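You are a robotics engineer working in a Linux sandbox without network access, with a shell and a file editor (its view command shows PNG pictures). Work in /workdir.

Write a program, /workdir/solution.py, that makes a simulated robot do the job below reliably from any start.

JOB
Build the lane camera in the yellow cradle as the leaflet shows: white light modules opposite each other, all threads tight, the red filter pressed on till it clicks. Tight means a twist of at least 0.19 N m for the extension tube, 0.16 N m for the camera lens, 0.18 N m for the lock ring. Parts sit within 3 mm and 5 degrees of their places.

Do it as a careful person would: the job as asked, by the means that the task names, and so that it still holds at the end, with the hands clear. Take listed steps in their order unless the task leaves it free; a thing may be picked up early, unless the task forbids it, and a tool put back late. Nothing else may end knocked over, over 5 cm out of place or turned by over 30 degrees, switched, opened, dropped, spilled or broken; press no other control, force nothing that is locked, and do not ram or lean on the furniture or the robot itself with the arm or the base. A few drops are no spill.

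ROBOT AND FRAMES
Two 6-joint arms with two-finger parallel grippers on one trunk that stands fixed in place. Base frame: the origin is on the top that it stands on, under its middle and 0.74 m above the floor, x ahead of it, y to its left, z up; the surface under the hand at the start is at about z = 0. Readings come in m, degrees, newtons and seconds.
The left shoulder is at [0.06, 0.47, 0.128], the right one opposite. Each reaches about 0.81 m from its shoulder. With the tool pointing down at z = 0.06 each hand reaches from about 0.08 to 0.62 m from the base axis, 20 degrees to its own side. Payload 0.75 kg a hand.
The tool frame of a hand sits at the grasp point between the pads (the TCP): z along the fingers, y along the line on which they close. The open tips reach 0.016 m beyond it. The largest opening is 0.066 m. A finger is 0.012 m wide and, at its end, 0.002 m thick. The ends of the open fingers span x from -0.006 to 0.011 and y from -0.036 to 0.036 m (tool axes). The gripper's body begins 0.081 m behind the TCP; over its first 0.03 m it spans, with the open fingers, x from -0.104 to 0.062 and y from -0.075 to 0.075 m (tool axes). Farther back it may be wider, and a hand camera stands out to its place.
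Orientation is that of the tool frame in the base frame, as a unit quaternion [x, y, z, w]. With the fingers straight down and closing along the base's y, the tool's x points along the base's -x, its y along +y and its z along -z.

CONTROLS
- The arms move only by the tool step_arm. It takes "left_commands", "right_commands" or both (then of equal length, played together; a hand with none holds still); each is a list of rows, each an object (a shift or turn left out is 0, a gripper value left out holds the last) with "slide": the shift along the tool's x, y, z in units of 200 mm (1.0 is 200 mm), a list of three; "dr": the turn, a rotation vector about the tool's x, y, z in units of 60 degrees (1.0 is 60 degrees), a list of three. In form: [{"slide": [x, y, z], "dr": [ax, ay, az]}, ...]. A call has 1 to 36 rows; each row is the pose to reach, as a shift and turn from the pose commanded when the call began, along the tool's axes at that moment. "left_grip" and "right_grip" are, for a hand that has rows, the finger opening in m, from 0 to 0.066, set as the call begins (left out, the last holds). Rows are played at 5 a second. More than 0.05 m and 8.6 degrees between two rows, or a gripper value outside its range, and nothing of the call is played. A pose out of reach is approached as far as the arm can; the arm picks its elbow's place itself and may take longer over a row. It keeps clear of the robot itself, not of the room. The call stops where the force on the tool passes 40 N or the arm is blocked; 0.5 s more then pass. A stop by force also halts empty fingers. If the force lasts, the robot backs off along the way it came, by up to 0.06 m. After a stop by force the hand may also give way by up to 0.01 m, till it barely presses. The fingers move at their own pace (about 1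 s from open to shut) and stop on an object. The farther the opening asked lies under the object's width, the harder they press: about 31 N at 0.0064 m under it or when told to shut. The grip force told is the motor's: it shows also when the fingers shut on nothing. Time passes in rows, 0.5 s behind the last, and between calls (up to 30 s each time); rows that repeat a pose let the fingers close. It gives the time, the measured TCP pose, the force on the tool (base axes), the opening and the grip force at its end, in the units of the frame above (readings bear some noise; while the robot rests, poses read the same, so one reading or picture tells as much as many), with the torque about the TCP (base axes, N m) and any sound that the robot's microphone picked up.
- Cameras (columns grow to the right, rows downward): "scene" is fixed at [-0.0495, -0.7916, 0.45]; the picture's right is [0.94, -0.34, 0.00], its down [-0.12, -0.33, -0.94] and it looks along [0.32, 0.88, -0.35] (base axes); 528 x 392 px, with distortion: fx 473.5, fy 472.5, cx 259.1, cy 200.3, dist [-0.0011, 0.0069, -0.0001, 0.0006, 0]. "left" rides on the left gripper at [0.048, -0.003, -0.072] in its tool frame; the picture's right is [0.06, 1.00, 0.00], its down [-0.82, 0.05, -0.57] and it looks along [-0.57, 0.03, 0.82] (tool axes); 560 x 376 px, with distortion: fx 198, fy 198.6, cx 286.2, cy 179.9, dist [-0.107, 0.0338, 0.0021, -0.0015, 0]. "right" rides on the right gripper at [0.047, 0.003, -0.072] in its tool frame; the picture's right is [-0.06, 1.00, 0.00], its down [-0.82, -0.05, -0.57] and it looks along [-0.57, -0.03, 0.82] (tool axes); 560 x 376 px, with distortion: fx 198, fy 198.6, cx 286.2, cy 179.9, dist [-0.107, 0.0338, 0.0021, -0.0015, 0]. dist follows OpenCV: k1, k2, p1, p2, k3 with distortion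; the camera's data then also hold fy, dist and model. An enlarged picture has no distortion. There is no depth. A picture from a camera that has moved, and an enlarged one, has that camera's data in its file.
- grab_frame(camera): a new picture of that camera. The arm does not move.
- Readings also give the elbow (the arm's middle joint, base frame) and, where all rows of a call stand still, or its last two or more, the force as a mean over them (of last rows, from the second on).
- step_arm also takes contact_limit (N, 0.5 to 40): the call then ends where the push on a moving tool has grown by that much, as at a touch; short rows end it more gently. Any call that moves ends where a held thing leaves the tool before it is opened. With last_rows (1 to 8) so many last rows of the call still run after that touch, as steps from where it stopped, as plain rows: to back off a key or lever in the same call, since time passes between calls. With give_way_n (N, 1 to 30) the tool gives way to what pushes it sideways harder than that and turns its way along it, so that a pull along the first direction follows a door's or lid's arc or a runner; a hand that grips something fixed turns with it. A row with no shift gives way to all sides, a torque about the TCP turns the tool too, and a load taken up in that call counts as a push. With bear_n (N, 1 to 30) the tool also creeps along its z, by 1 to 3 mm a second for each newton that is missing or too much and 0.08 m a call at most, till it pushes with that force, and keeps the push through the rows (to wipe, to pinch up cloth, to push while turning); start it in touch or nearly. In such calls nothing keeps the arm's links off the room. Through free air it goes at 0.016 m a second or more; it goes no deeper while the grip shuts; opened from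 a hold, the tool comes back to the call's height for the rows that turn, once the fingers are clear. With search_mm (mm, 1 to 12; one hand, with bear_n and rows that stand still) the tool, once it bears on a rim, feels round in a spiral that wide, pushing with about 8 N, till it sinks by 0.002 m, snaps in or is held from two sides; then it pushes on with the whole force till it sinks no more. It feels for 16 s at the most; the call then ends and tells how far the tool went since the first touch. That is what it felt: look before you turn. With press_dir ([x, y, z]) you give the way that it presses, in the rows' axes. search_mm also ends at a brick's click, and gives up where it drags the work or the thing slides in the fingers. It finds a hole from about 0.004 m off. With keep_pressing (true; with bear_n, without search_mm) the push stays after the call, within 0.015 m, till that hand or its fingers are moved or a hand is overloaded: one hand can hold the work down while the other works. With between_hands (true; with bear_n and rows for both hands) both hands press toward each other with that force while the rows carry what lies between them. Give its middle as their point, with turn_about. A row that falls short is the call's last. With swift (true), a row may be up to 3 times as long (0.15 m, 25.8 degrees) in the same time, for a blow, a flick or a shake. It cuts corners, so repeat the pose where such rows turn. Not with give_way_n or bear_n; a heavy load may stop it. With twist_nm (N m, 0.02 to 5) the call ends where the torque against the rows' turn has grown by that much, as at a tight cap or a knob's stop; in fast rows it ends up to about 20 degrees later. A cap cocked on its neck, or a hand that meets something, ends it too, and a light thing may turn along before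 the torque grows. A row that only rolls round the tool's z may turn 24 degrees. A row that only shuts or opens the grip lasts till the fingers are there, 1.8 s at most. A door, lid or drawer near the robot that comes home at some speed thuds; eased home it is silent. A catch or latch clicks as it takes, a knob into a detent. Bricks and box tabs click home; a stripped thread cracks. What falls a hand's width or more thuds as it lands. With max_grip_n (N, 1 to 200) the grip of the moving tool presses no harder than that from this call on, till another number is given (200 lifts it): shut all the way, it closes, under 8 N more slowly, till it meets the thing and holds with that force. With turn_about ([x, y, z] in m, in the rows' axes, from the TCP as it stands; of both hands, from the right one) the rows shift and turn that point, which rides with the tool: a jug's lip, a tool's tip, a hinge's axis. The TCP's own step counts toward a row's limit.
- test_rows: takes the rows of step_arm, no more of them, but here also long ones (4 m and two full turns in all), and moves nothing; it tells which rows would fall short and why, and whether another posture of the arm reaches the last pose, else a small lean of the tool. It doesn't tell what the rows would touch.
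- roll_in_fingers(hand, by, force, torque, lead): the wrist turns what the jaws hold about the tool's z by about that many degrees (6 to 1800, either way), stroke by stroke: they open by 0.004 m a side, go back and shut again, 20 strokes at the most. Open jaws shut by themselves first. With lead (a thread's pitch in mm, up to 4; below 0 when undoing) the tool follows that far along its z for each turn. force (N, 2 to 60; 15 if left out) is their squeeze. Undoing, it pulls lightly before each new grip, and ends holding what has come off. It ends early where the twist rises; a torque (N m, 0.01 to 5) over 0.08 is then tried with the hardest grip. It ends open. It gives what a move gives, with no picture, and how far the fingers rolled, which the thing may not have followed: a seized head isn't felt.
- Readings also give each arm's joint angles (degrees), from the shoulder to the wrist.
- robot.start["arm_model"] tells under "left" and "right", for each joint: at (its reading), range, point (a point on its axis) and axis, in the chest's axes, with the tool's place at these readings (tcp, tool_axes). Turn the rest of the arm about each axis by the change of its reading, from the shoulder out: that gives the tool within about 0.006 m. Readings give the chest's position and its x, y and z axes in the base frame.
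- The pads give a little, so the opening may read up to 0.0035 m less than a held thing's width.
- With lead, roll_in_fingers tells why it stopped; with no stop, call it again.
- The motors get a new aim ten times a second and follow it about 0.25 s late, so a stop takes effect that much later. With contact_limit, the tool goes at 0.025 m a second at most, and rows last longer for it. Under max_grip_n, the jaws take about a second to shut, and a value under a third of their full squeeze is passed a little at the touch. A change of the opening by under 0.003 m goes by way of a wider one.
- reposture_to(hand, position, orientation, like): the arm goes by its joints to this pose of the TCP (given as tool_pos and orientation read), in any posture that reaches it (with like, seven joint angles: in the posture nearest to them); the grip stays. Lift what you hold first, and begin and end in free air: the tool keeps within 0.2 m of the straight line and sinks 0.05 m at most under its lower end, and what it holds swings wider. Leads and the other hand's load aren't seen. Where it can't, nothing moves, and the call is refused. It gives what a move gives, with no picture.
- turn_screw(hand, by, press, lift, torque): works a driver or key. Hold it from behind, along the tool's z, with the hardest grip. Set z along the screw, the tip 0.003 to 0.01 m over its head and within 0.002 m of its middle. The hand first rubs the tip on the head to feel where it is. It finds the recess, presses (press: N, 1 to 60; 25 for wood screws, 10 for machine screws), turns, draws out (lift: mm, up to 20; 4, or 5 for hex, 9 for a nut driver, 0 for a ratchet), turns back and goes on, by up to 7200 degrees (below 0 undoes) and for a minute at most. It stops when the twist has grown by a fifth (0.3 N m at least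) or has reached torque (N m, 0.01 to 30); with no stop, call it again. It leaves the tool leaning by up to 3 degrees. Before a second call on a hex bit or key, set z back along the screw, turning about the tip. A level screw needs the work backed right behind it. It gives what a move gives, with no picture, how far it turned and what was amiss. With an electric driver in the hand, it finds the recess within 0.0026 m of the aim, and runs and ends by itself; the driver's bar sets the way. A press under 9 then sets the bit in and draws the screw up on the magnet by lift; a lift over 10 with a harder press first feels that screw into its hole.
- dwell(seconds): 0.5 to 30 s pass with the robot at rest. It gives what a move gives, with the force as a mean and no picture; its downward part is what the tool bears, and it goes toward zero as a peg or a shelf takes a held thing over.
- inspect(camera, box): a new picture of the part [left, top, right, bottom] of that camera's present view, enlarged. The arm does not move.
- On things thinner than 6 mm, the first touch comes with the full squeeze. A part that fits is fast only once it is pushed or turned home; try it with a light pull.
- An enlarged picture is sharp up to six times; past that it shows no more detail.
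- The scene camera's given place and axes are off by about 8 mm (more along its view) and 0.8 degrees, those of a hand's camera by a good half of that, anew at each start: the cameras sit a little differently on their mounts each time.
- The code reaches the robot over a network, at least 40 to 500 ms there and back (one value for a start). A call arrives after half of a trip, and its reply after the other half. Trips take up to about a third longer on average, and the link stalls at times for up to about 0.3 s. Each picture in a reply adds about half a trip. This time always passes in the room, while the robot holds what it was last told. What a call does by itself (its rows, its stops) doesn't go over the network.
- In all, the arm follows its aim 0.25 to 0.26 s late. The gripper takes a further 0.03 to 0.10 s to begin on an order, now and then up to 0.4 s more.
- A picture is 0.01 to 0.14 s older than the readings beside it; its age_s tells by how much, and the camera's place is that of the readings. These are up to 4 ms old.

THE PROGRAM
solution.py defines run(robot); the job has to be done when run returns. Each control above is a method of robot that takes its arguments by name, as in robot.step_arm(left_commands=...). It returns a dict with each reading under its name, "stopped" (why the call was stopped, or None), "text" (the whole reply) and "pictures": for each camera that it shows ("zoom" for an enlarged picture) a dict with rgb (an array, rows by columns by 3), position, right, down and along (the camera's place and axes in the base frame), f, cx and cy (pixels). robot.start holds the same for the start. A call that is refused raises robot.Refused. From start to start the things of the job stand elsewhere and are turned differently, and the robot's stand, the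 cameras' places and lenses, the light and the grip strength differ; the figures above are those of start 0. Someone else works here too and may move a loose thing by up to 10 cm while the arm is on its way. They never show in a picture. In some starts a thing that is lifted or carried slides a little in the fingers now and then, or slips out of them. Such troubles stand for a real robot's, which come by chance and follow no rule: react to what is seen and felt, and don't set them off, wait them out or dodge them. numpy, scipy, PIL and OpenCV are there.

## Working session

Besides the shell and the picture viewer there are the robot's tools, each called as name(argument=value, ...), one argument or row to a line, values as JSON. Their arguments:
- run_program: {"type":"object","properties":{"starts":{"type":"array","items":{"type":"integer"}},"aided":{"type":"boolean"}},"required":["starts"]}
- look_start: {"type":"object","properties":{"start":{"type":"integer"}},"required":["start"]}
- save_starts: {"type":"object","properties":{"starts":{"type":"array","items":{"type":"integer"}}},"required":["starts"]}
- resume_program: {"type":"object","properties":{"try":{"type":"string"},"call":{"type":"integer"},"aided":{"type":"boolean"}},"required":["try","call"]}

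Start 0 reads:
clock: 0.0
left_tool_pos: [0.3164, 0.274, 0.3047]
left_orientation: [0.0, 1.0, 0.004, -0.004]
left_wrist_force: [0.2, 0.1, -0.4]
left_torque: [0.0, 0.0, -0.01]
left_width: 0.0661
left_gripper_force: 0.1
left_joint angles: [37.4, -4.8, 0.0, 80.9, 0.0, 104.7, 37.3]
left_elbow: [0.0886, 0.4491, 0.432]
right_tool_pos: [0.3492, -0.0508, 0.217]
right_orientation: [-0.002, 1.0, -0.007, -0.004]
right_wrist_force: [0.0, -0.4, 0.2]
right_torque: [0.01, 0.03, 0.04]
right_width: 0.0662
right_gripper_force: 0.1
right_joint angles: [55.4, 35.6, 0.0, 39.0, 0.1, 106.3, 55.1]
right_elbow: [0.1877, -0.2859, 0.3366]
chest position: [0.0, 0.0, 0.128]
chest axes: [[1.0, 0.0, 0.0], [0.0, 1.0, 0.0], [0.0, 0.0, 1.0]]
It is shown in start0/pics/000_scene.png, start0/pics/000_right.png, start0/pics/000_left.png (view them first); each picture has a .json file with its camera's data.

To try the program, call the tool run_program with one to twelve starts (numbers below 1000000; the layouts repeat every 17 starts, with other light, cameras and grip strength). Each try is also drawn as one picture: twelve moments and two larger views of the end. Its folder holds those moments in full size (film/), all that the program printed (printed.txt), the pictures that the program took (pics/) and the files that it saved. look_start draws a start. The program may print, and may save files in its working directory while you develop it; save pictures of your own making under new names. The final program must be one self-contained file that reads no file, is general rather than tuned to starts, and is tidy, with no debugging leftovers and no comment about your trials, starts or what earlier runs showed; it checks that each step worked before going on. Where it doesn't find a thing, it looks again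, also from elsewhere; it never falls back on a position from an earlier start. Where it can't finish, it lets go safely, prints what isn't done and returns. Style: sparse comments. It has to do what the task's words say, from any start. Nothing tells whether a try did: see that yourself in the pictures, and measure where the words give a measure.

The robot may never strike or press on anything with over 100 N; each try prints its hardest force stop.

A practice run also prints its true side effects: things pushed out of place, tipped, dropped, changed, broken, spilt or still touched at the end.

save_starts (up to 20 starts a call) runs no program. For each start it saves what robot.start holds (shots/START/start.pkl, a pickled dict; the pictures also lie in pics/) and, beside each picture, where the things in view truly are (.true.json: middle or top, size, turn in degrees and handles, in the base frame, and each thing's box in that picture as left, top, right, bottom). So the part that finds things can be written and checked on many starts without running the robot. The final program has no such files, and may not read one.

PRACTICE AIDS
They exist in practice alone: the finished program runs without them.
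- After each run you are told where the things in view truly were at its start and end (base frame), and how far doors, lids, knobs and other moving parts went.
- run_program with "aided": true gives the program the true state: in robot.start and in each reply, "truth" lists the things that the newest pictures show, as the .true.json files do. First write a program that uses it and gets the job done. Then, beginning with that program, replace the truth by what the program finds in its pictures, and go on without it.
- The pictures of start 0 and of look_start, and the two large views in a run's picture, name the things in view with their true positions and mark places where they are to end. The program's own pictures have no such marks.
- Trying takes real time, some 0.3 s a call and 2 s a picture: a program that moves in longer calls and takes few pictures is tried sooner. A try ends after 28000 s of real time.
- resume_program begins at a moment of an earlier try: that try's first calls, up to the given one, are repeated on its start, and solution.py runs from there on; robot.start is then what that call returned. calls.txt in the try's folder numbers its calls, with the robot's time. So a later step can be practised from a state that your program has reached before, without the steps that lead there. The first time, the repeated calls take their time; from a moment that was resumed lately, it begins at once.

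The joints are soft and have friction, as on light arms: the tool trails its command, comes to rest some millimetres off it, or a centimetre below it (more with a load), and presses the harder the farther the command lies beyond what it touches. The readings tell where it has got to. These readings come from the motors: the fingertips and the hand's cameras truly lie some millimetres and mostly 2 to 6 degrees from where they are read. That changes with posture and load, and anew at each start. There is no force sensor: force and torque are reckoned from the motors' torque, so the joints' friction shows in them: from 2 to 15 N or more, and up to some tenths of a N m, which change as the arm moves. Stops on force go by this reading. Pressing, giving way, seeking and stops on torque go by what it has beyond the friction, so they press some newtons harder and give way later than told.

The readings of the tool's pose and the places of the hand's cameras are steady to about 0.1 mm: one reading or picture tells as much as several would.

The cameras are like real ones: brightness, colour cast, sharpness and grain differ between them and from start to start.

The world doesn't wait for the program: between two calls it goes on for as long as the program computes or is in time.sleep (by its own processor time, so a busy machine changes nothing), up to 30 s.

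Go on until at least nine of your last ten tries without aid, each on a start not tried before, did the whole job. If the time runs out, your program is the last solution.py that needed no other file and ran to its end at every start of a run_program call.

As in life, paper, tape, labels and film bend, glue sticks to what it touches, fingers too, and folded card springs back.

```bash
cd /workdir; ls -laR . | head -50; cat start0/pics/*.json; nproc; free -g; python3 -V
```

```text
.:
total 16
drwxr-xr-x  4 agent agent 4096 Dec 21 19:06 .
drwxr-xr-x 22 root  root  4096 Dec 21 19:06 ..
drwxr-xr-x  2 agent agent 4096 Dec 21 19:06 pics
drwxr-xr-x  3 agent agent 4096 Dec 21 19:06 start0

./pics:
total 8
drwxr-xr-x 2 agent agent 4096 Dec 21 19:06 .
drwxr-xr-x 4 agent agent 4096 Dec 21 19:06 ..

./start0:
total 12
drwxr-xr-x 3 agent agent 4096 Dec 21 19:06 .
drwxr-xr-x 4 agent agent 4096 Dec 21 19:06 ..
drwxr-xr-x 2 agent agent 4096 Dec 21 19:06 pics

./start0/pics:
total 864
drwxr-xr-x 2 agent agent   4096 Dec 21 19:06 .
drwxr-xr-x 3 agent agent   4096 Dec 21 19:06 ..
-rw-r--r-- 1 agent agent    275 Jan  1  1970 000_left.json
-rw-r--r-- 1 agent agent 280869 Jan  1  1970 000_left.png
-rw-r--r-- 1 agent agent    279 Jan  1  1970 000_right.json
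-rw-r--r-- 1 agent agent 280962 Jan  1  1970 000_right.png
-rw-r--r-- 1 agent agent    277 Jan  1  1970 000_scene.json
-rw-r--r-- 1 agent agent 299003 Jan  1  1970 000_scene.png
{"position": [0.2687, 0.2701, 0.3771], "right": [-0.0586, 0.9982, 0.0085], "down": [0.8225, 0.0435, 0.567], "along": [0.5658, 0.0402, -0.8236], "f": 198.0, "cx": 286.2, "cy": 179.9, "fy": 198.6, "dist": [-0.107, 0.0338, 0.0021, -0.0015, 0], "model": "radial", "age_s": 0.077}{"position": [0.3024, -0.0475, 0.2884], "right": [0.0562, 0.9983, -0.0144], "down": [0.8228, -0.0382, 0.5671], "along": [0.5656, -0.0437, -0.8235], "f": 198.0, "cx": 286.2, "cy": 179.9, "fy": 198.6, "dist": [-0.107, 0.0338, 0.0021, -0.0015, 0], "model": "radial", "age_s": 0.083}{"position": [-0.0495, -0.7916, 0.45], "right": [0.9392, -0.3435, 0.0], "down": [-0.1206, -0.3297, -0.9364], "along": [0.3216, 0.8794, -0.3511], "f": 473.5, "cx": 259.1, "cy": 200.3, "fy": 472.5, "dist": [-0.0011, 0.0069, -0.0001, 0.0006, 0], "model": "radial", "age_s": 0.069}2
               total        used        free      shared  buff/cache   available
Mem:               3           0           3           0           0           3
Swap:              0           0           0
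Python 3.13.15
```

View /workdir/start0/pics/000_scene.png

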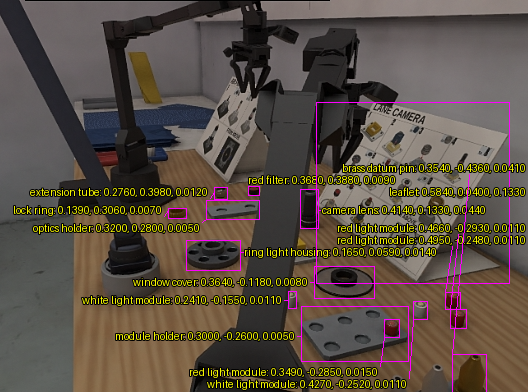

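View /workdir/start0/pics/000_right.png

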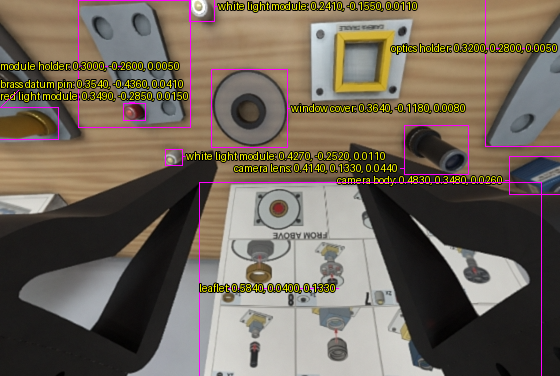

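View /workdir/start0/pics/000_left.png

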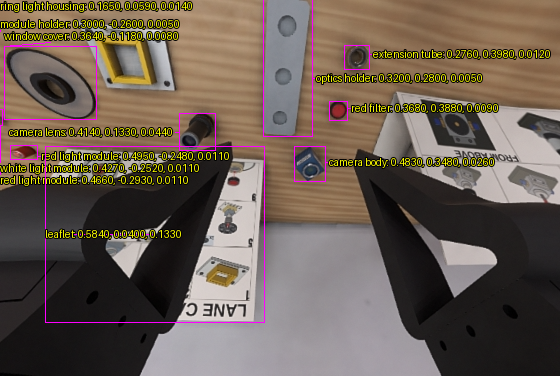

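save_starts(
  starts=[0,1,2,3,4,5,6,7,8,9,10,11,12,13,14,15,16],
)

```text
shots/0: start.pkl, pics/000_scene.true.json, pics/000_right.true.json, pics/000_left.true.json
shots/1: start.pkl, pics/000_scene.true.json, pics/000_right.true.json, pics/000_left.true.json
shots/2: start.pkl, pics/000_scene.true.json, pics/000_right.true.json, pics/000_left.true.json
shots/3: start.pkl, pics/000_scene.true.json, pics/000_right.true.json, pics/000_left.true.json
shots/4: start.pkl, pics/000_scene.true.json, pics/000_right.true.json, pics/000_left.true.json
shots/5: start.pkl, pics/000_scene.true.json, pics/000_right.true.json, pics/000_left.true.json
shots/6: start.pkl, pics/000_scene.true.json, pics/000_right.true.json, pics/000_left.true.json
shots/7: start.pkl, pics/000_scene.true.json, pics/000_right.true.json, pics/000_left.true.json
shots/8: start.pkl, pics/000_scene.true.json, pics/000_right.true.json, pics/000_left.true.json
shots/9: start.pkl, pics/000_scene.true.json, pics/000_right.true.json, pics/000_left.true.json
shots/10: start.pkl, pics/000_scene.true.json, pics/000_right.true.json, pics/000_left.true.json
shots/11: start.pkl, pics/000_scene.true.json, pics/000_right.true.json, pics/000_left.true.json
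shots/12: start.pkl, pics/000_scene.true.json, pics/000_right.true.json, pics/000_left.true.json
shots/13: start.pkl, pics/000_scene.true.json, pics/000_right.true.json, pics/000_left.true.json
shots/14: start.pkl, pics/000_scene.true.json, pics/000_right.true.json, pics/000_left.true.json
shots/15: start.pkl, pics/000_scene.true.json, pics/000_right.true.json, pics/000_left.true.json
shots/16: start.pkl, pics/000_scene.true.json, pics/000_right.true.json, pics/000_left.true.json
```

```bash
cd /workdir; ls shots/0 shots/0/pics; cat shots/0/pics/000_scene.true.json; echo; python3 -c "
import pickle
s=pickle.load(open('shots/0/start.pkl','rb'))
for k,v in s.items():
    if k=='pictures':
        for c,p in v.items(): print(c,{a:(b.shape if a=='rgb' else b) for a,b in p.items()})
    else: print(k,repr(v))
"; pip list 2>/dev/null
```

```text
shots/0:
pics
start.pkl

shots/0/pics:
000_left.json
000_left.png
000_left.true.json
000_right.json
000_right.png
000_right.true.json
000_scene.json
000_scene.png
000_scene.true.json
{"time_s": 0.0, "things": [{"name": "camera body", "centre": [0.483, 0.348, 0.026], "size": [0.044, 0.044, 0.052], "yaw": 133.0, "tilt": 0, "foot_top_z": [0.0, 0.052]}, {"name": "ring light housing", "centre": [0.165, 0.059, 0.014], "size": [0.108, 0.108, 0.028], "yaw": 48.0, "tilt": 0, "foot_top_z": [0.0, 0.028], "box": [186, 240, 240, 270]}, {"name": "white light module", "centre": [0.241, -0.155, 0.011], "size": [0.02, 0.02, 0.022], "yaw": 133.0, "tilt": 0, "foot_top_z": [0.0, 0.023], "box": [288, 291, 296, 308]}, {"name": "red light module", "centre": [0.349, -0.285, 0.015], "size": [0.02, 0.02, 0.022], "yaw": 12.0, "tilt": 0, "foot_top_z": [0.004, 0.027], "box": [384, 319, 399, 337]}, {"name": "red light module", "centre": [0.495, -0.248, 0.011], "size":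 [0.02, 0.02, 0.022], "yaw": -52.0, "tilt": 0, "foot_top_z": [0.0, 0.023], "box": [445, 292, 460, 309]}, {"name": "white light module", "centre": [0.427, -0.252, 0.011], "size": [0.02, 0.02, 0.022], "yaw": 177.0, "tilt": 0, "foot_top_z": [0.0, 0.023], "box": [413, 301, 427, 319]}, {"name": "red light module", "centre": [0.466, -0.293, 0.011], "size": [0.02, 0.02, 0.022], "yaw": -37.0, "tilt": 0, "foot_top_z": [0.0, 0.023], "box": [450, 309, 466, 328]}, {"name": "window cover", "centre": [0.364, -0.118, 0.008], "size": [0.108, 0.108, 0.015], "yaw": -109.0, "tilt": 0, "foot_top_z": [0.0, 0.015], "box": [314, 266, 374, 298]}, {"name": "extension tube", "centre": [0.276, 0.398, 0.012], "size": [0.034, 0.034, 0.023], "yaw": -90.0, "tilt": 0, "foot_top_z": [0.0, 0.023], "box": [214, 187, 227, 199]}, {"name": "camera lens", "centre": [0.414, 0.133, 0.044], "size": [0.042, 0.042, 0.088], "yaw": 90.0, "tilt": 0, "foot_top_z": [0.0, 0.088], "box": [300, 189, 318, 228]}, {"name": "lock ring", "centre": [0.139, 0.306, 0.007], "size": [0.044, 0.044, 0.013], "yaw": -162.0, "tilt": 0, "foot_top_z": [0.0, 0.013], "box": [168, 208, 186, 218]}, {"name": "red filter", "centre": [0.368, 0.388, 0.009], "size": [0.032, 0.032, 0.017], "yaw": -73.0, "tilt": 0, "foot_top_z": [0.0, 0.017], "box": [248, 186, 259, 195]}, {"name": "leaflet", "centre": [0.584, 0.04, 0.133], "size": [0.42, 0.193, 0.265], "yaw": -91.0, "tilt": 0, "foot_top_z": [0.0, 0.265], "box": [316, 102, 509, 283]}, {"name": "module holder", "centre": [0.3, -0.26, 0.005], "size": [0.088, 0.14, 0.009], "yaw": -90.0, "tilt": 0, "foot_top_z": [0.0, 0.009], "box": [301, 306, 408, 361]}, {"name": "optics holder", "centre": [0.32, 0.28, 0.005], "size": [0.064, 0.216, 0.01], "yaw": -90.0, "tilt": 0, "foot_top_z": [0.0, 0.01], "box": [206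, 200, 259, 219]}, {"name": "brass datum pin", "centre": [0.354, -0.436, 0.041], "size": [0.036, 0.036, 0.07], "yaw": -90.0, "tilt": 0, "foot_top_z": [0.006, 0.076], "box": [452, 354, 486, 401]}]}
stopped None
text 'clock: 0.0\nleft_tool_pos: [0.3164, 0.274, 0.3047]\nleft_orientation: [0.0, 1.0, 0.004, -0.004]\nleft_wrist_force: [0.2, 0.1, -0.4]\nleft_torque: [0.0, 0.0, -0.01]\nleft_width: 0.0661\nleft_gripper_force: 0.1\nleft_joint angles: [37.4, -4.8, 0.0, 80.9, 0.0, 104.7, 37.3]\nleft_elbow: [0.0886, 0.4491, 0.432]\nright_tool_pos: [0.3492, -0.0508, 0.217]\nright_orientation: [-0.002, 1.0, -0.007, -0.004]\nright_wrist_force: [0.0, -0.4, 0.2]\nright_torque: [0.01, 0.03, 0.04]\nright_width: 0.0662\nright_gripper_force: 0.1\nright_joint angles: [55.4, 35.6, 0.0, 39.0, 0.1, 106.3, 55.1]\nright_elbow: [0.1877, -0.2859, 0.3366]\nchest position: [0.0, 0.0, 0.128]\nchest axes: [[1.0, 0.0, 0.0], [0.0, 1.0, 0.0], [0.0, 0.0, 1.0]]'
clock 0.0
left_tool_pos [0.3164, 0.274, 0.3047]
left_orientation [0.0, 1.0, 0.004, -0.004]
left_wrist_force [0.2, 0.1, -0.4]
left_torque [0.0, 0.0, -0.01]
left_width 0.0661
left_gripper_force 0.1
left_joint angles [37.4, -4.8, 0.0, 80.9, 0.0, 104.7, 37.3]
left_elbow [0.0886, 0.4491, 0.432]
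right_tool_pos [0.3492, -0.0508, 0.217]
right_orientation [-0.002, 1.0, -0.007, -0.004]
right_wrist_force [0.0, -0.4, 0.2]
right_torque [0.01, 0.03, 0.04]
right_width 0.0662
right_gripper_force 0.1
right_joint angles [55.4, 35.6, 0.0, 39.0, 0.1, 106.3, 55.1]
right_elbow [0.1877, -0.2859, 0.3366]
chest position [0.0, 0.0, 0.128]
chest axes [[1.0, 0.0, 0.0], [0.0, 1.0, 0.0], [0.0, 0.0, 1.0]]
scene {'position': array([-0.0495, -0.7916,  0.45  ]), 'right': array([ 0.9392, -0.3435,  0.    ]), 'down': array([-0.1206, -0.3297, -0.9364]), 'along': array([ 0.3216,  0.8794, -0.3511]), 'f': 473.5, 'cx': 259.1, 'cy': 200.3, 'fy': 472.5, 'dist': array([-0.0011,  0.0069, -0.0001,  0.0006,  0.    ]), 'model': 'radial', 'age_s': 0.069, 'rgb': (392, 528, 3)}
right {'position': array([ 0.3024, -0.0475,  0.2884]), 'right': array([ 0.0562,  0.9983, -0.0144]), 'down': array([ 0.8228, -0.0382,  0.5671]), 'along': array([ 0.5656, -0.0437, -0.8235]), 'f': 198.0, 'cx': 286.2, 'cy': 179.9, 'fy': 198.6, 'dist': array([-0.107 ,  0.0338,  0.0021, -0.0015,  0.    ]), 'model': 'radial', 'age_s': 0.083, 'rgb': (376, 560, 3)}
left {'position': array([0.2687, 0.2701, 0.3771]), 'right': array([-0.0586,  0.9982,  0.0085]), 'down': array([0.8225, 0.0435, 0.567 ]), 'along': array([ 0.5658,  0.0402, -0.8236]), 'f': 198.0, 'cx': 286.2, 'cy': 179.9, 'fy': 198.6, 'dist': array([-0.107 ,  0.0338,  0.0021, -0.0015,  0.    ]), 'model': 'radial', 'age_s': 0.077, 'rgb': (376, 560, 3)}
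arm_model {'left': {'at': [37.43, -4.84, 0.0, 80.88, -0.01, 104.71, 37.34], 'range': [[-175.0, 175.0], [-104.0, 70.0], [0.0, 0.0], [2.0, 178.0], [-175.0, 175.0], [-105.0, 126.0], [-175.0, 175.0]], 'point': [[0.06, 0.47, -0.048], [0.06, 0.47, 0.0], [0.06, 0.47, 0.0], [0.087, 0.4493, 0.304], [0.2412, 0.3314, 0.3522], [0.3182, 0.2724, 0.3764], [0.3171, 0.2732, 0.2716]], 'axis': [[0.0, 0.0, -1.0], [0.6078, 0.7941, 0.0], [0.0, 0.0, 0.0], [0.6078, 0.7941, 0.0], [-0.7707, 0.5898, -0.2413], [0.6077, 0.7941, 0.0002], [0.0102, -0.0081, 0.9999]], 'slides': [False, False, False, False, False, False, False], 'tcp': [0.3163, 0.274, 0.1767], 'tool_axes': [[-1.0, 0.0007, 0.0094], [0.0008, 1.0, 0.0081], [-0.0094, 0.0081, -0.9999]]}, 'right': {'at': [55.39, 35.61, 0.0, 39.04, 0.05, 106.31, 55.13], 'range': [[-175.0, 175.0], [-104.0, 70.0], [0.0, 0.0], [2.0, 178.0], [-175.0, 175.0], [-105.0, 126.0], [-175.0, 175.0]], 'point': [[0.06, -0.47, -0.048], [0.06, -0.47, 0.0], [0.06, -0.47, 0.0], [0.1867, -0.2864, 0.2092], [0.2963, -0.1276, 0.2622], [0.3511, -0.0483, 0.2886], [0.35, -0.0497, 0.1839]], 'axis': [[0.0, 0.0, 1.0], [-0.823, 0.568, 0.0], [0.0, 0.0, 0.0], [-0.823, 0.568, 0.0], [0.5478, 0.7937, 0.2646], [-0.8231, 0.5679, 0.0008], [-0.0102, -0.0134, -0.9999]], 'slides': [False, False, False, False, False, False, False], 'tcp': [0.3491, -0.0509, 0.0889], 'tool_axes': [[-0.9999, -0.0038, 0.0095], [-0.0039, 0.9999, -0.0133], [-0.0094, -0.0134, -0.9999]]}}
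```

```bash
cd /workdir; python3 -c "
import json,glob
for s in range(17):
    d={}
    for c in ['scene','left','right']:
        for t in json.load(open(f'shots/{s}/pics/000_{c}.true.json'))['things']:
            d[(t['name'],tuple(t['centre']))]=t
    print('---',s)
    for k,t in sorted(d.items()):
        print('  ',t['name'],t['centre'],t['size'],t['yaw'],t['tilt'],t['foot_top_z'], {a:b for a,b in t.items() if a not in ('name','centre','size','yaw','tilt','foot_top_z','box')})
" | head -150; python3 -c "import numpy,scipy,cv2,PIL;print(numpy.__version__,scipy.__version__,cv2.__version__,PIL.__version__)"; python3 -c "import torch"; python3 -c "import sklearn"; python3 -c "import matplotlib"; which gcc g++ cc
```

```text
--- 0
   brass datum pin [0.354, -0.436, 0.041] [0.036, 0.036, 0.07] -90.0 0 [0.006, 0.076] {}
   camera body [0.483, 0.348, 0.026] [0.044, 0.044, 0.052] 133.0 0 [0.0, 0.052] {}
   camera lens [0.414, 0.133, 0.044] [0.042, 0.042, 0.088] 90.0 0 [0.0, 0.088] {}
   extension tube [0.276, 0.398, 0.012] [0.034, 0.034, 0.023] -90.0 0 [0.0, 0.023] {}
   leaflet [0.584, 0.04, 0.133] [0.42, 0.193, 0.265] -91.0 0 [0.0, 0.265] {}
   lock ring [0.139, 0.306, 0.007] [0.044, 0.044, 0.013] -162.0 0 [0.0, 0.013] {}
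   module holder [0.3, -0.26, 0.005] [0.088, 0.14, 0.009] -90.0 0 [0.0, 0.009] {}
   optics holder [0.32, 0.28, 0.005] [0.064, 0.216, 0.01] -90.0 0 [0.0, 0.01] {}
   red filter [0.368, 0.388, 0.009] [0.032, 0.032, 0.017] -73.0 0 [0.0, 0.017] {}
   red light module [0.349, -0.285, 0.015] [0.02, 0.02, 0.022] 12.0 0 [0.004, 0.027] {}
   red light module [0.466, -0.293, 0.011] [0.02, 0.02, 0.022] -37.0 0 [0.0, 0.023] {}
   red light module [0.495, -0.248, 0.011] [0.02, 0.02, 0.022] -52.0 0 [0.0, 0.023] {}
   ring light housing [0.165, 0.059, 0.014] [0.108, 0.108, 0.028] 48.0 0 [0.0, 0.028] {}
   white light module [0.241, -0.155, 0.011] [0.02, 0.02, 0.022] 133.0 0 [0.0, 0.023] {}
   white light module [0.427, -0.252, 0.011] [0.02, 0.02, 0.022] 177.0 0 [0.0, 0.023] {}
   window cover [0.364, -0.118, 0.008] [0.108, 0.108, 0.015] -109.0 0 [0.0, 0.015] {}
--- 1
   camera body [0.203, 0.154, 0.026] [0.044, 0.044, 0.052] -50.0 0 [0.0, 0.052] {}
   camera lens [0.383, 0.175, 0.044] [0.042, 0.042, 0.088] -66.0 0 [0.0, 0.088] {}
   extension tube [0.378, 0.042, 0.012] [0.034, 0.034, 0.023] -160.0 0 [0.0, 0.023] {}
   leaflet [0.543, 0.027, 0.133] [0.42, 0.193, 0.265] -92.0 0 [0.0, 0.265] {}
   lock ring [0.131, -0.024, 0.007] [0.044, 0.044, 0.013] -2.0 0 [0.0, 0.013] {}
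   module holder [0.25, -0.26, 0.005] [0.088, 0.14, 0.009] -90.0 0 [0.0, 0.009] {}
   optics holder [0.27, 0.28, 0.005] [0.064, 0.216, 0.01] -90.0 0 [0.0, 0.01] {}
   red filter [0.099, 0.184, 0.009] [0.032, 0.032, 0.017] -152.0 0 [0.0, 0.017] {}
   red light module [0.105, -0.28, 0.011] [0.02, 0.02, 0.022] -26.0 0 [0.0, 0.023] {}
   red light module [0.174, 0.033, 0.011] [0.02, 0.02, 0.022] -110.0 0 [0.0, 0.023] {}
   red light module [0.378, -0.223, 0.011] [0.02, 0.02, 0.022] 132.0 0 [0.0, 0.023] {}
   red light module [0.438, -0.273, 0.011] [0.02, 0.02, 0.022] 133.0 0 [0.0, 0.023] {}
   ring light housing [0.091, -0.152, 0.014] [0.108, 0.108, 0.028] 83.0 0 [0.0, 0.028] {}
   white light module [0.156, -0.344, 0.011] [0.02, 0.02, 0.022] 74.0 0 [0.0, 0.023] {}
   white light module [0.214, -0.065, 0.011] [0.02, 0.02, 0.022] 61.0 0 [0.0, 0.023] {}
   window cover [0.337, -0.109, 0.008] [0.108, 0.108, 0.015] -94.0 0 [0.0, 0.015] {}
--- 2
   camera body [0.201, 0.118, 0.026] [0.044, 0.044, 0.052] 95.0 0 [0.0, 0.052] {}
   camera lens [0.38, 0.166, 0.044] [0.042, 0.042, 0.088] -27.0 0 [0.0, 0.088] {}
   extension tube [0.251, 0.053, 0.013] [0.034, 0.034, 0.023] -164.0 7 [-0.001, 0.027] {}
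   leaflet [0.59, 0.158, 0.133] [0.42, 0.193, 0.265] -90.0 0 [0.0, 0.265] {}
   lock ring [0.274, 0.248, 0.007] [0.044, 0.044, 0.013] -84.0 0 [0.0, 0.013] {}
   module holder [0.3, -0.21, 0.005] [0.088, 0.14, 0.009] -90.0 0 [0.0, 0.009] {}
   optics holder [0.32, 0.33, 0.005] [0.064, 0.216, 0.01] -90.0 0 [0.0, 0.01] {}
   red filter [0.16, 0.329, 0.009] [0.032, 0.032, 0.017] 22.0 0 [0.0, 0.017] {}
   red light module [0.06, -0.067, 0.011] [0.02, 0.02, 0.022] -35.0 0 [0.0, 0.023] {}
   red light module [0.135, -0.25, 0.011] [0.02, 0.02, 0.022] -17.0 0 [0.0, 0.023] {}
   red light module [0.189, -0.192, 0.011] [0.02, 0.02, 0.022] 122.0 0 [0.0, 0.023] {}
   red light module [0.469, -0.226, 0.011] [0.02, 0.02, 0.022] -82.0 0 [0.0, 0.023] {}
   ring light housing [0.201, -0.062, 0.014] [0.108, 0.108, 0.028] -91.0 0 [0.0, 0.028] {}
   white light module [0.434, -0.141, 0.011] [0.02, 0.02, 0.022] 124.0 0 [0.0, 0.023] {}
   white light module [0.572, -0.168, 0.011] [0.02, 0.02, 0.022] 53.0 0 [0.0, 0.023] {}
   window cover [0.399, -0.016, 0.008] [0.108, 0.108, 0.015] -140.0 0 [0.0, 0.015] {}
--- 3
   brass datum pin [0.304, -0.386, 0.041] [0.036, 0.036, 0.07] -90.0 0 [0.006, 0.076] {}
   camera body [0.258, 0.193, 0.026] [0.044, 0.044, 0.052] 5.0 0 [0.0, 0.052] {}
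   camera lens [0.242, 0.372, 0.024] [0.042, 0.042, 0.088] -141.0 86 [-0.008, 0.055] {}
   extension tube [0.148, 0.158, 0.012] [0.034, 0.034, 0.023] -98.0 0 [0.0, 0.023] {}
   pin holder [0.25, -0.44, 0.009] [0.164, 0.164, 0.018] -90.0 0 [0.0, 0.018] {}
   red filter [0.264, 0.262, 0.009] [0.032, 0.032, 0.017] -169.0 0 [0.0, 0.017] {}
   red light module [0.12, 0.057, 0.011] [0.02, 0.02, 0.022] 165.0 0 [0.0, 0.023] {}
   red light module [0.375, 0.089, 0.011] [0.02, 0.02, 0.022] 147.0 0 [0.0, 0.023] {}
   red light module [0.403, -0.167, 0.011] [0.02, 0.02, 0.022] 83.0 0 [0.0, 0.023] {}
   ring light housing [0.197, -0.05, 0.014] [0.108, 0.108, 0.028] -92.0 0 [0.0, 0.028] {}
   steel nest pin [0.25, -0.494, 0.041] [0.036, 0.036, 0.07] -90.0 0 [0.006, 0.076] {}
   steel nest pin [0.25, -0.44, 0.041] [0.036, 0.036, 0.07] -90.0 0 [0.006, 0.076] {}
   steel nest pin [0.304, -0.494, 0.041] [0.036, 0.036, 0.07] -90.0 0 [0.006, 0.076] {}
   white light module [0.095, -0.09, 0.011] [0.02, 0.02, 0.022] -47.0 0 [0.0, 0.023] {}
   white light module [0.132, -0.221, 0.011] [0.02, 0.02, 0.022] 133.0 0 [0.0, 0.023] {}
   window cover [0.335, -0.068, 0.008] [0.108, 0.108, 0.015] -87.0 0 [0.0, 0.015] {}
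--- 4
   camera body [0.113, 0.184, 0.026] [0.044, 0.044, 0.052] 17.0 0 [0.0, 0.052] {}
   camera lens [0.226, 0.038, 0.044] [0.042, 0.042, 0.088] -82.0 0 [0.0, 0.088] {}
   extension tube [0.195, 0.107, 0.012] [0.034, 0.034, 0.023] -101.0 0 [0.0, 0.023] {}
   leaflet [0.573, 0.095, 0.133] [0.42, 0.193, 0.265] -96.0 0 [0.0, 0.265] {}
   lock ring [0.282, 0.43, 0.007] [0.044, 0.044, 0.013] -13.0 0 [0.0, 0.013] {}
   module holder [0.3, -0.21, 0.005] [0.088, 0.14, 0.009] -90.0 0 [0.0, 0.009] {}
   optics holder [0.32, 0.33, 0.005] [0.064, 0.216, 0.01] -90.0 0 [0.0, 0.01] {}
   red filter [0.566, 0.363, 0.009] [0.032, 0.032, 0.017] -48.0 0 [0.0, 0.017] {}
   red light module [0.102, 0.109, 0.011] [0.02, 0.02, 0.022] 169.0 0 [0.0, 0.023] {}
   red light module [0.145, -0.165, 0.011] [0.02, 0.02, 0.022] 76.0 0 [0.0, 0.023] {}
   red light module [0.399, -0.294, 0.011] [0.02, 0.02, 0.022] -141.0 0 [0.0, 0.023] {}
   red light module [0.427, -0.063, 0.011] [0.02, 0.02, 0.022] -65.0 0 [0.0, 0.023] {}
   ring light housing [0.166, -0.075, 0.014] [0.108, 0.108, 0.028] -179.0 0 [0.0, 0.028] {}
   white light module [0.385, 0.061, 0.011] [0.02, 0.02, 0.022] 97.0 0 [0.0, 0.023] {}
   white light module [0.422, 0.136, 0.011] [0.02, 0.02, 0.022] 81.0 0 [0.0, 0.023] {}
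   window cover [0.332, -0.08, 0.008] [0.108, 0.108, 0.015] 99.0 0 [0.0, 0.015] {}
--- 5
   camera body [0.385, 0.183, 0.026] [0.044, 0.044, 0.052] 22.0 0 [0.0, 0.052] {}
   camera lens [0.268, 0.154, 0.044] [0.042, 0.042, 0.088] -151.0 0 [0.0, 0.088] {}
   extension tube [0.252, 0.384, 0.012] [0.034, 0.034, 0.023] 104.0 0 [0.0, 0.023] {}
   leaflet [0.539, 0.03, 0.133] [0.42, 0.193, 0.265] -90.0 0 [0.0, 0.265] {}
   lock ring [0.096, 0.115, 0.007] [0.044, 0.044, 0.013] -22.0 0 [0.0, 0.013] {}
   module holder [0.25, -0.26, 0.005] [0.088, 0.14, 0.009] -90.0 0 [0.0, 0.009] {}
   optics holder [0.27, 0.28, 0.005] [0.064, 0.216, 0.01] -90.0 0 [0.0, 0.01] {}
   red filter [0.348, 0.013, 0.009] [0.032, 0.032, 0.017] 51.0 0 [0.0, 0.017] {}
   red light module [0.109, -0.284, 0.011] [0.02, 0.02, 0.022] 135.0 0 [0.0, 0.023] {}
   red light module [0.261, -0.372, 0.011] [0.02, 0.02, 0.022] -171.0 0 [0.0, 0.023] {}
   red light module [0.368, -0.243, 0.011] [0.02, 0.02, 0.022] -78.0 0 [0.0, 0.023] {}
   red light module [0.415, -0.273, 0.011] [0.02, 0.02, 0.022] 38.0 0 [0.0, 0.023] {}
   ring light housing [0.142, -0.053, 0.014] [0.108, 0.108, 0.028] -91.0 0 [0.0, 0.028] {}
   white light module [0.034, -0.109, 0.011] [0.02, 0.02, 0.022] 146.0 0 [0.0, 0.023] {}
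   white light module [0.335, 0.098, 0.011] [0.02, 0.02, 0.022] 40.0 0 [0.0, 0.023] {}
   window cover [0.339, -0.101, 0.008] [0.108, 0.108, 0.015] -86.0 0 [0.0, 0.015] {}
--- 6
   camera body [0.215, 0.107, 0.026] [0.044, 0.044, 0.052] -89.0 0 [0.0, 0.052] {}
   camera lens [0.172, 0.284, 0.044] [0.042, 0.042, 0.088] -97.0 0 [0.0, 0.088] {}
   extension tube [0.393, 0.459, 0.012] [0.034, 0.034, 0.023] -108.0 0 [0.0, 0.023] {}
   leaflet [0.589, -0.5, 0.133] [0.42, 0.193, 0.265] -90.0 0 [0.0, 0.265] {}
   lock ring [0.302, 0.173, 0.007] [0.044, 0.044, 0.013] -91.0 0 [0.0, 0.013] {}
   nest base [0.31, -0.5, 0.024] [0.224, 0.126, 0.047] -90.0 0 [0.0, 0.047] {}
   red filter [0.239, 0.226, 0.009] [0.032, 0.032, 0.017] 43.0 0 [0.0, 0.017] {}
   red light module [0.122, -0.095, 0.011] [0.02, 0.02, 0.022] -124.0 0 [0.0, 0.023] {}
   red light module [0.189, -0.123, 0.011] [0.02, 0.02, 0.022] 97.0 0 [0.0, 0.023] {}
   red light module [0.268, 0.378, 0.011] [0.02, 0.02, 0.022] 55.0 0 [0.0, 0.023] {}
   red light module [0.452, 0.024, 0.011] [0.02, 0.02, 0.022] -88.0 0 [0.0, 0.023] {}
   ring light housing [0.112, 0.171, 0.014] [0.108, 0.108, 0.028] 6.0 0 [0.0, 0.028] {}
   steel nest pin [0.354, -0.294, 0.041] [0.036, 0.036, 0.07] -90.0 0 [0.006, 0.076] {}
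   white light module [0.11, 0.055, 0.011] [0.02, 0.02, 0.022] -51.0 0 [0.0, 0.023] {}
   white light module [0.216, 0.167, 0.011] [0.02, 0.02, 0.022] 137.0 0 [0.0, 0.023] {}
   window cover [0.398, 0.122, 0.008] [0.108, 0.108, 0.015] 94.0 0 [0.0, 0.015] {}
--- 7
   brass datum pin [0.354, -0.486, 0.041] [0.036, 0.036, 0.07] -90.0 0 [0.006, 0.076] {}
   camera body [0.277, 0.133, 0.026] [0.044, 0.044, 0.052] 127.0 0 [0.0, 0.052] {}
   camera lens [0.357, 0.321, 0.044] [0.042, 0.042, 0.088] 142.0 0 [0.0, 0.088] {}
   extension tube [0.382, 0.127, 0.012] [0.034, 0.034, 0.023] 62.0 0 [0.0, 0.023] {}
   leaflet [0.596, -0.015, 0.133] [0.42, 0.193, 0.265] -89.0 0 [0.0, 0.265] {}
   lock ring [0.122, -0.045, 0.007] [0.044, 0.044, 0.013] -68.0 0 [0.0, 0.013] {}
   module holder [0.3, -0.31, 0.005] [0.088, 0.14, 0.009] -90.0 0 [0.0, 0.009] {}
   optics holder [0.32, 0.23, 0.005] [0.064, 0.216, 0.01] -90.0 0 [0.0, 0.01] {}
   red filter [0.395, -0.015, 0.009] [0.032, 0.032, 0.017] 76.0 0 [0.0, 0.017] {}
   red light module [0.075, -0.29, 0.011] [0.02, 0.02, 0.022] -32.0 0 [0.0, 0.023] {}
   red light module [0.086, -0.341, 0.011] [0.02, 0.02, 0.022] 108.0 0 [0.0, 0.023] {}
   red light module [0.167, -0.315, 0.011] [0.02, 0.02, 0.022] 158.0 0 [0.0, 0.023] {}
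   red light module [0.466, -0.166, 0.011] [0.02, 0.02, 0.022] 103.0 0 [0.0, 0.023] {}
   ring light housing [0.196, -0.164, 0.014] [0.108, 0.108, 0.028] 6.0 0 [0.0, 0.028] {}
   steel nest pin [0.3, -0.486, 0.041] [0.036, 0.036, 0.07] -90.0 0 [0.006, 0.076] {}
   window cover [0.356, -0.154, 0.008] [0.108, 0.108, 0.015] 51.0 0 [0.0, 0.015] {}
--- 8
   camera body [0.437, 0.057, 0.026] [0.044, 0.044, 0.052] 21.0 0 [0.0, 0.052] {}
   camera lens [0.229, 0.409, 0.044] [0.042, 0.042, 0.088] -148.0 0 [0.0, 0.088] {}
   extension tube [0.439, 0.239, 0.012] [0.034, 0.034, 0.023] 130.0 0 [0.0, 0.023] {}
   leaflet [0.589, 0.08, 0.133] [0.42, 0.193, 0.265] -90.0 0 [0.0, 0.265] {}
   lock ring [0.302, 0.211, 0.007] [0.044, 0.044, 0.013] -74.0 0 [0.0, 0.013] {}
   module holder [0.3, -0.21, 0.005] [0.088, 0.14, 0.009] -90.0 0 [0.0, 0.009] {}
   optics holder [0.32, 0.33, 0.005] [0.064, 0.216, 0.01] -90.0 0 [0.0, 0.01] {}
   red filter [0.301, 0.391, 0.009] [0.032, 0.032, 0.017] 95.0 0 [0.0, 0.017] {}
   red light module [0.096, -0.084, 0.011] [0.02, 0.02, 0.022] -24.0 0 [0.0, 0.023] {}
   red light module [0.176, -0.27, 0.011] [0.02, 0.02, 0.022] 163.0 0 [0.0, 0.023] {}
   red light module [0.233, 0.019, 0.011] [0.02, 0.02, 0.022] 161.0 0 [0.0, 0.023] {}
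   red light module [0.377, -0.29, 0.011] [0.02, 0.02, 0.022] -80.0 0 [0.0, 0.023] {}
   ring light housing [0.153, 0.167, 0.014] [0.108, 0.108, 0.028] 54.0 0 [0.0, 0.028] {}
2.3.5 1.16.1 4.12.0 12.3.0Exception ignored on flushing sys.stdout:
BrokenPipeError: [Errno 32] Broken pipe
Traceback (most recent call last):
  File "<string>", line 1, in <module>
    import torch
ModuleNotFoundError: No module named 'torch'
Traceback (most recent call last):
  File "<string>", line 1, in <module>
    import sklearn
ModuleNotFoundError: No module named 'sklearn'
Traceback (most recent call last):
  File "<string>", line 1, in <module>
    import matplotlib
ModuleNotFoundError: No module named 'matplotlib'
which: no gcc in (/usr/local/sbin:/usr/local/bin:/usr/sbin:/usr/bin:/sbin:/bin)
which: no g++ in (/usr/local/sbin:/usr/local/bin:/usr/sbin:/usr/bin:/sbin:/bin)
which: no cc in (/usr/local/sbin:/usr/local/bin:/usr/sbin:/usr/bin:/sbin:/bin)
```

```bash
cd /workdir; mkdir -p tmp; python3 -c "
import pickle,numpy as np,cv2
ims=[]
for s in range(17):
    p=pickle.load(open(f'shots/{s}/start.pkl','rb'))['pictures']
    ims.append(cv2.resize(p['scene']['rgb'],(528,392)))
while len(ims)%3: ims.append(ims[0]*0)
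rows=[np.hstack(ims[i:i+3]) for i in range(0,len(ims),3)]
cv2.imwrite('tmp/m1.png',np.vstack(rows[:3])[...,::-1])
cv2.imwrite('tmp/m2.png',np.vstack(rows[3:])[...,::-1])
"
```

```text
(no output)
```

View /workdir/tmp/m1.png

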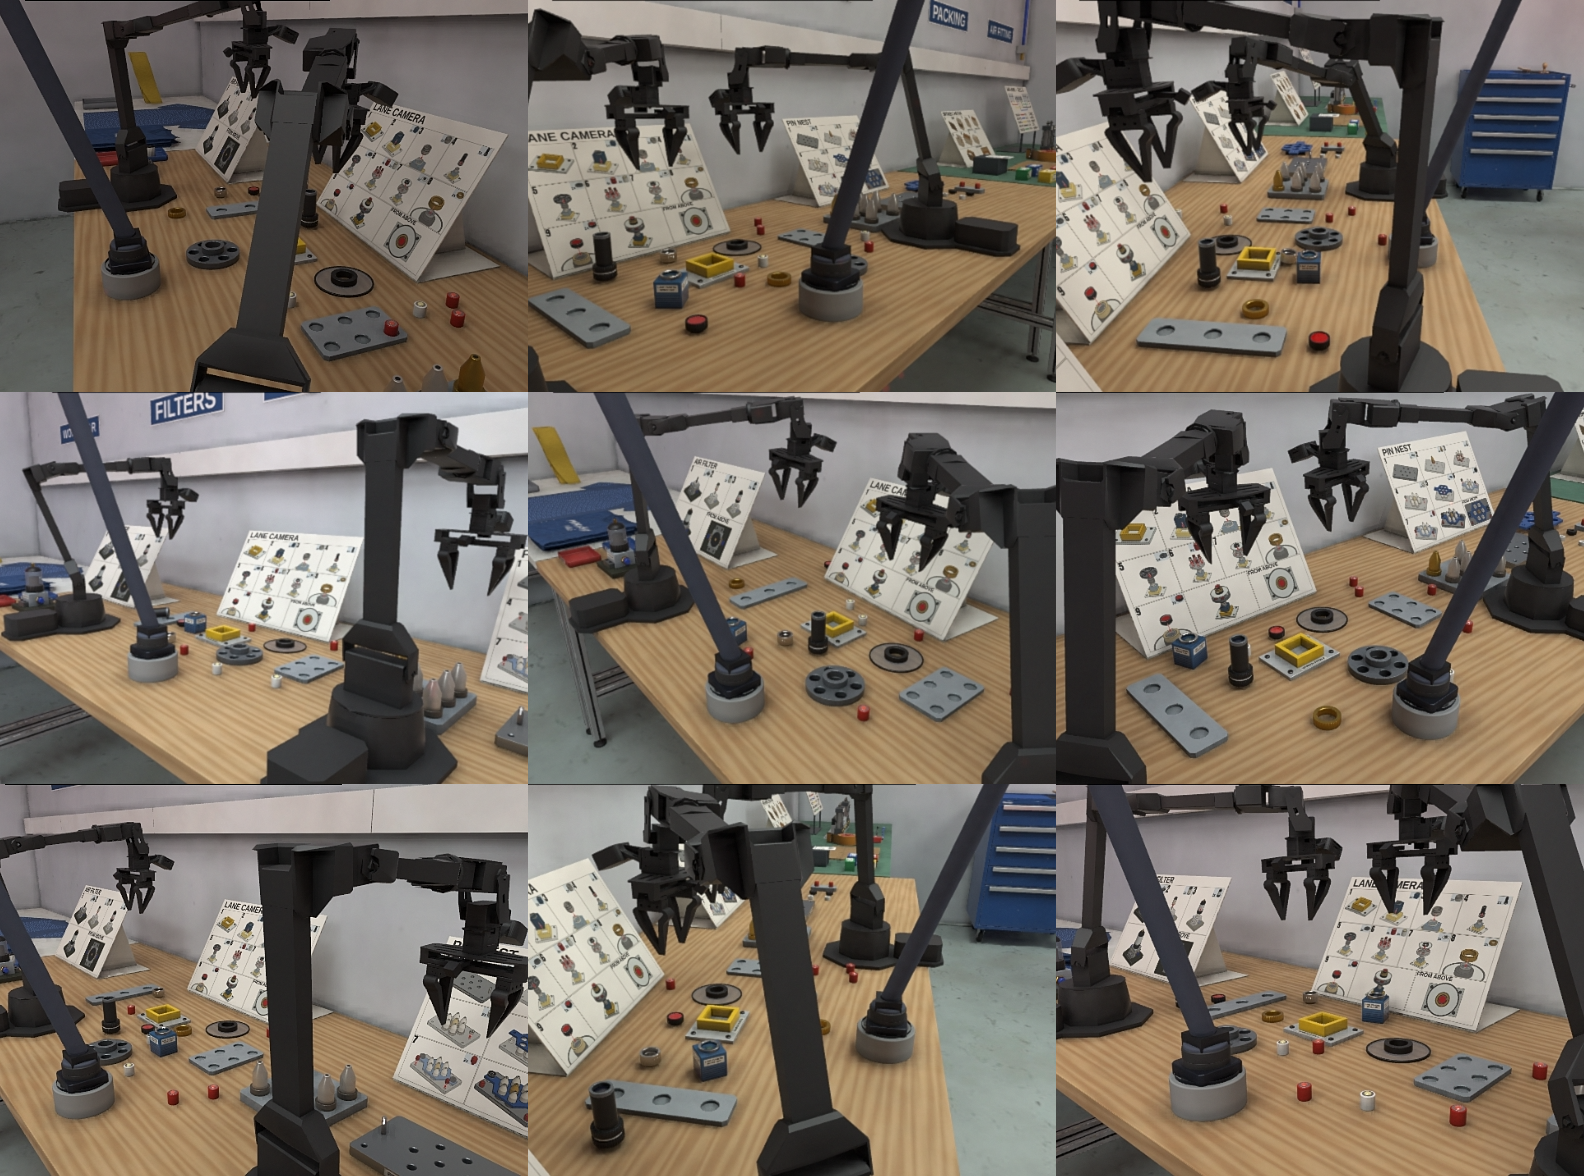

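View /workdir/tmp/m2.png

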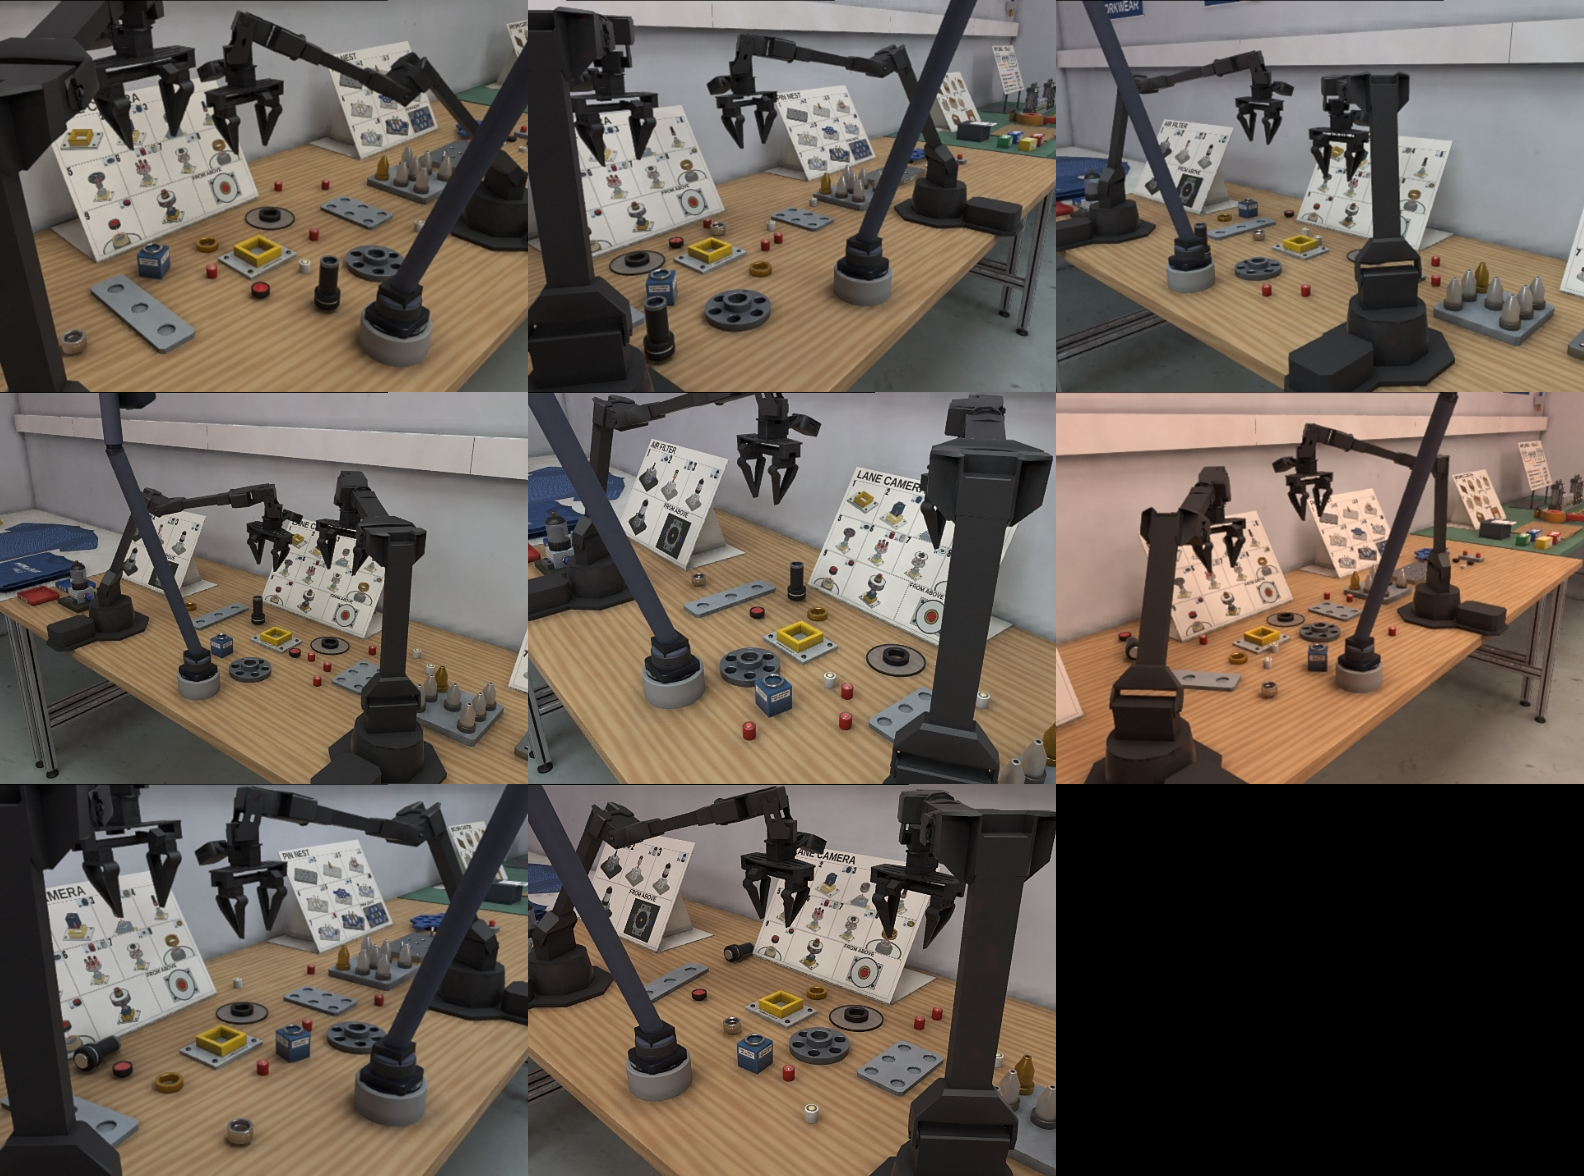

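```bash
cd /workdir; cat > solution.py <<'EOF'
import numpy as np, cv2
from scipy.spatial.transform import Rotation as Rot

def run(robot):
    s = robot.start
    print({k: v for k, v in s.items() if k not in ('pictures', 'arm_model', 'text')})
    # tilt the right tool forward to face the leaflet
    R = Rot.from_quat([0, 1, 0, 0])
    Rt = Rot.from_euler('y', -25, degrees=True) * R
    r = robot.reposture_to(hand='left', position=[0.3, 0.4, 0.3], orientation=[0, 1, 0, 0])
    print(r['text'])
    for y in (0.14, 0.04, -0.06):
        r = robot.reposture_to(hand='right', position=[0.36, y, 0.22], orientation=list(Rt.as_quat()))
        print(r['text'])
        r = robot.grab_frame(camera='right')
        print(r['text'])
        for box in ([180, 60, 380, 200], [180, 170, 380, 310]):
            r = robot.inspect(camera='right', box=box)
            print(r['text'], {k: (v.shape if k == 'rgb' else v) for k, v in r['pictures']['zoom'].items()})
EOF
```

```text
(no output)
```

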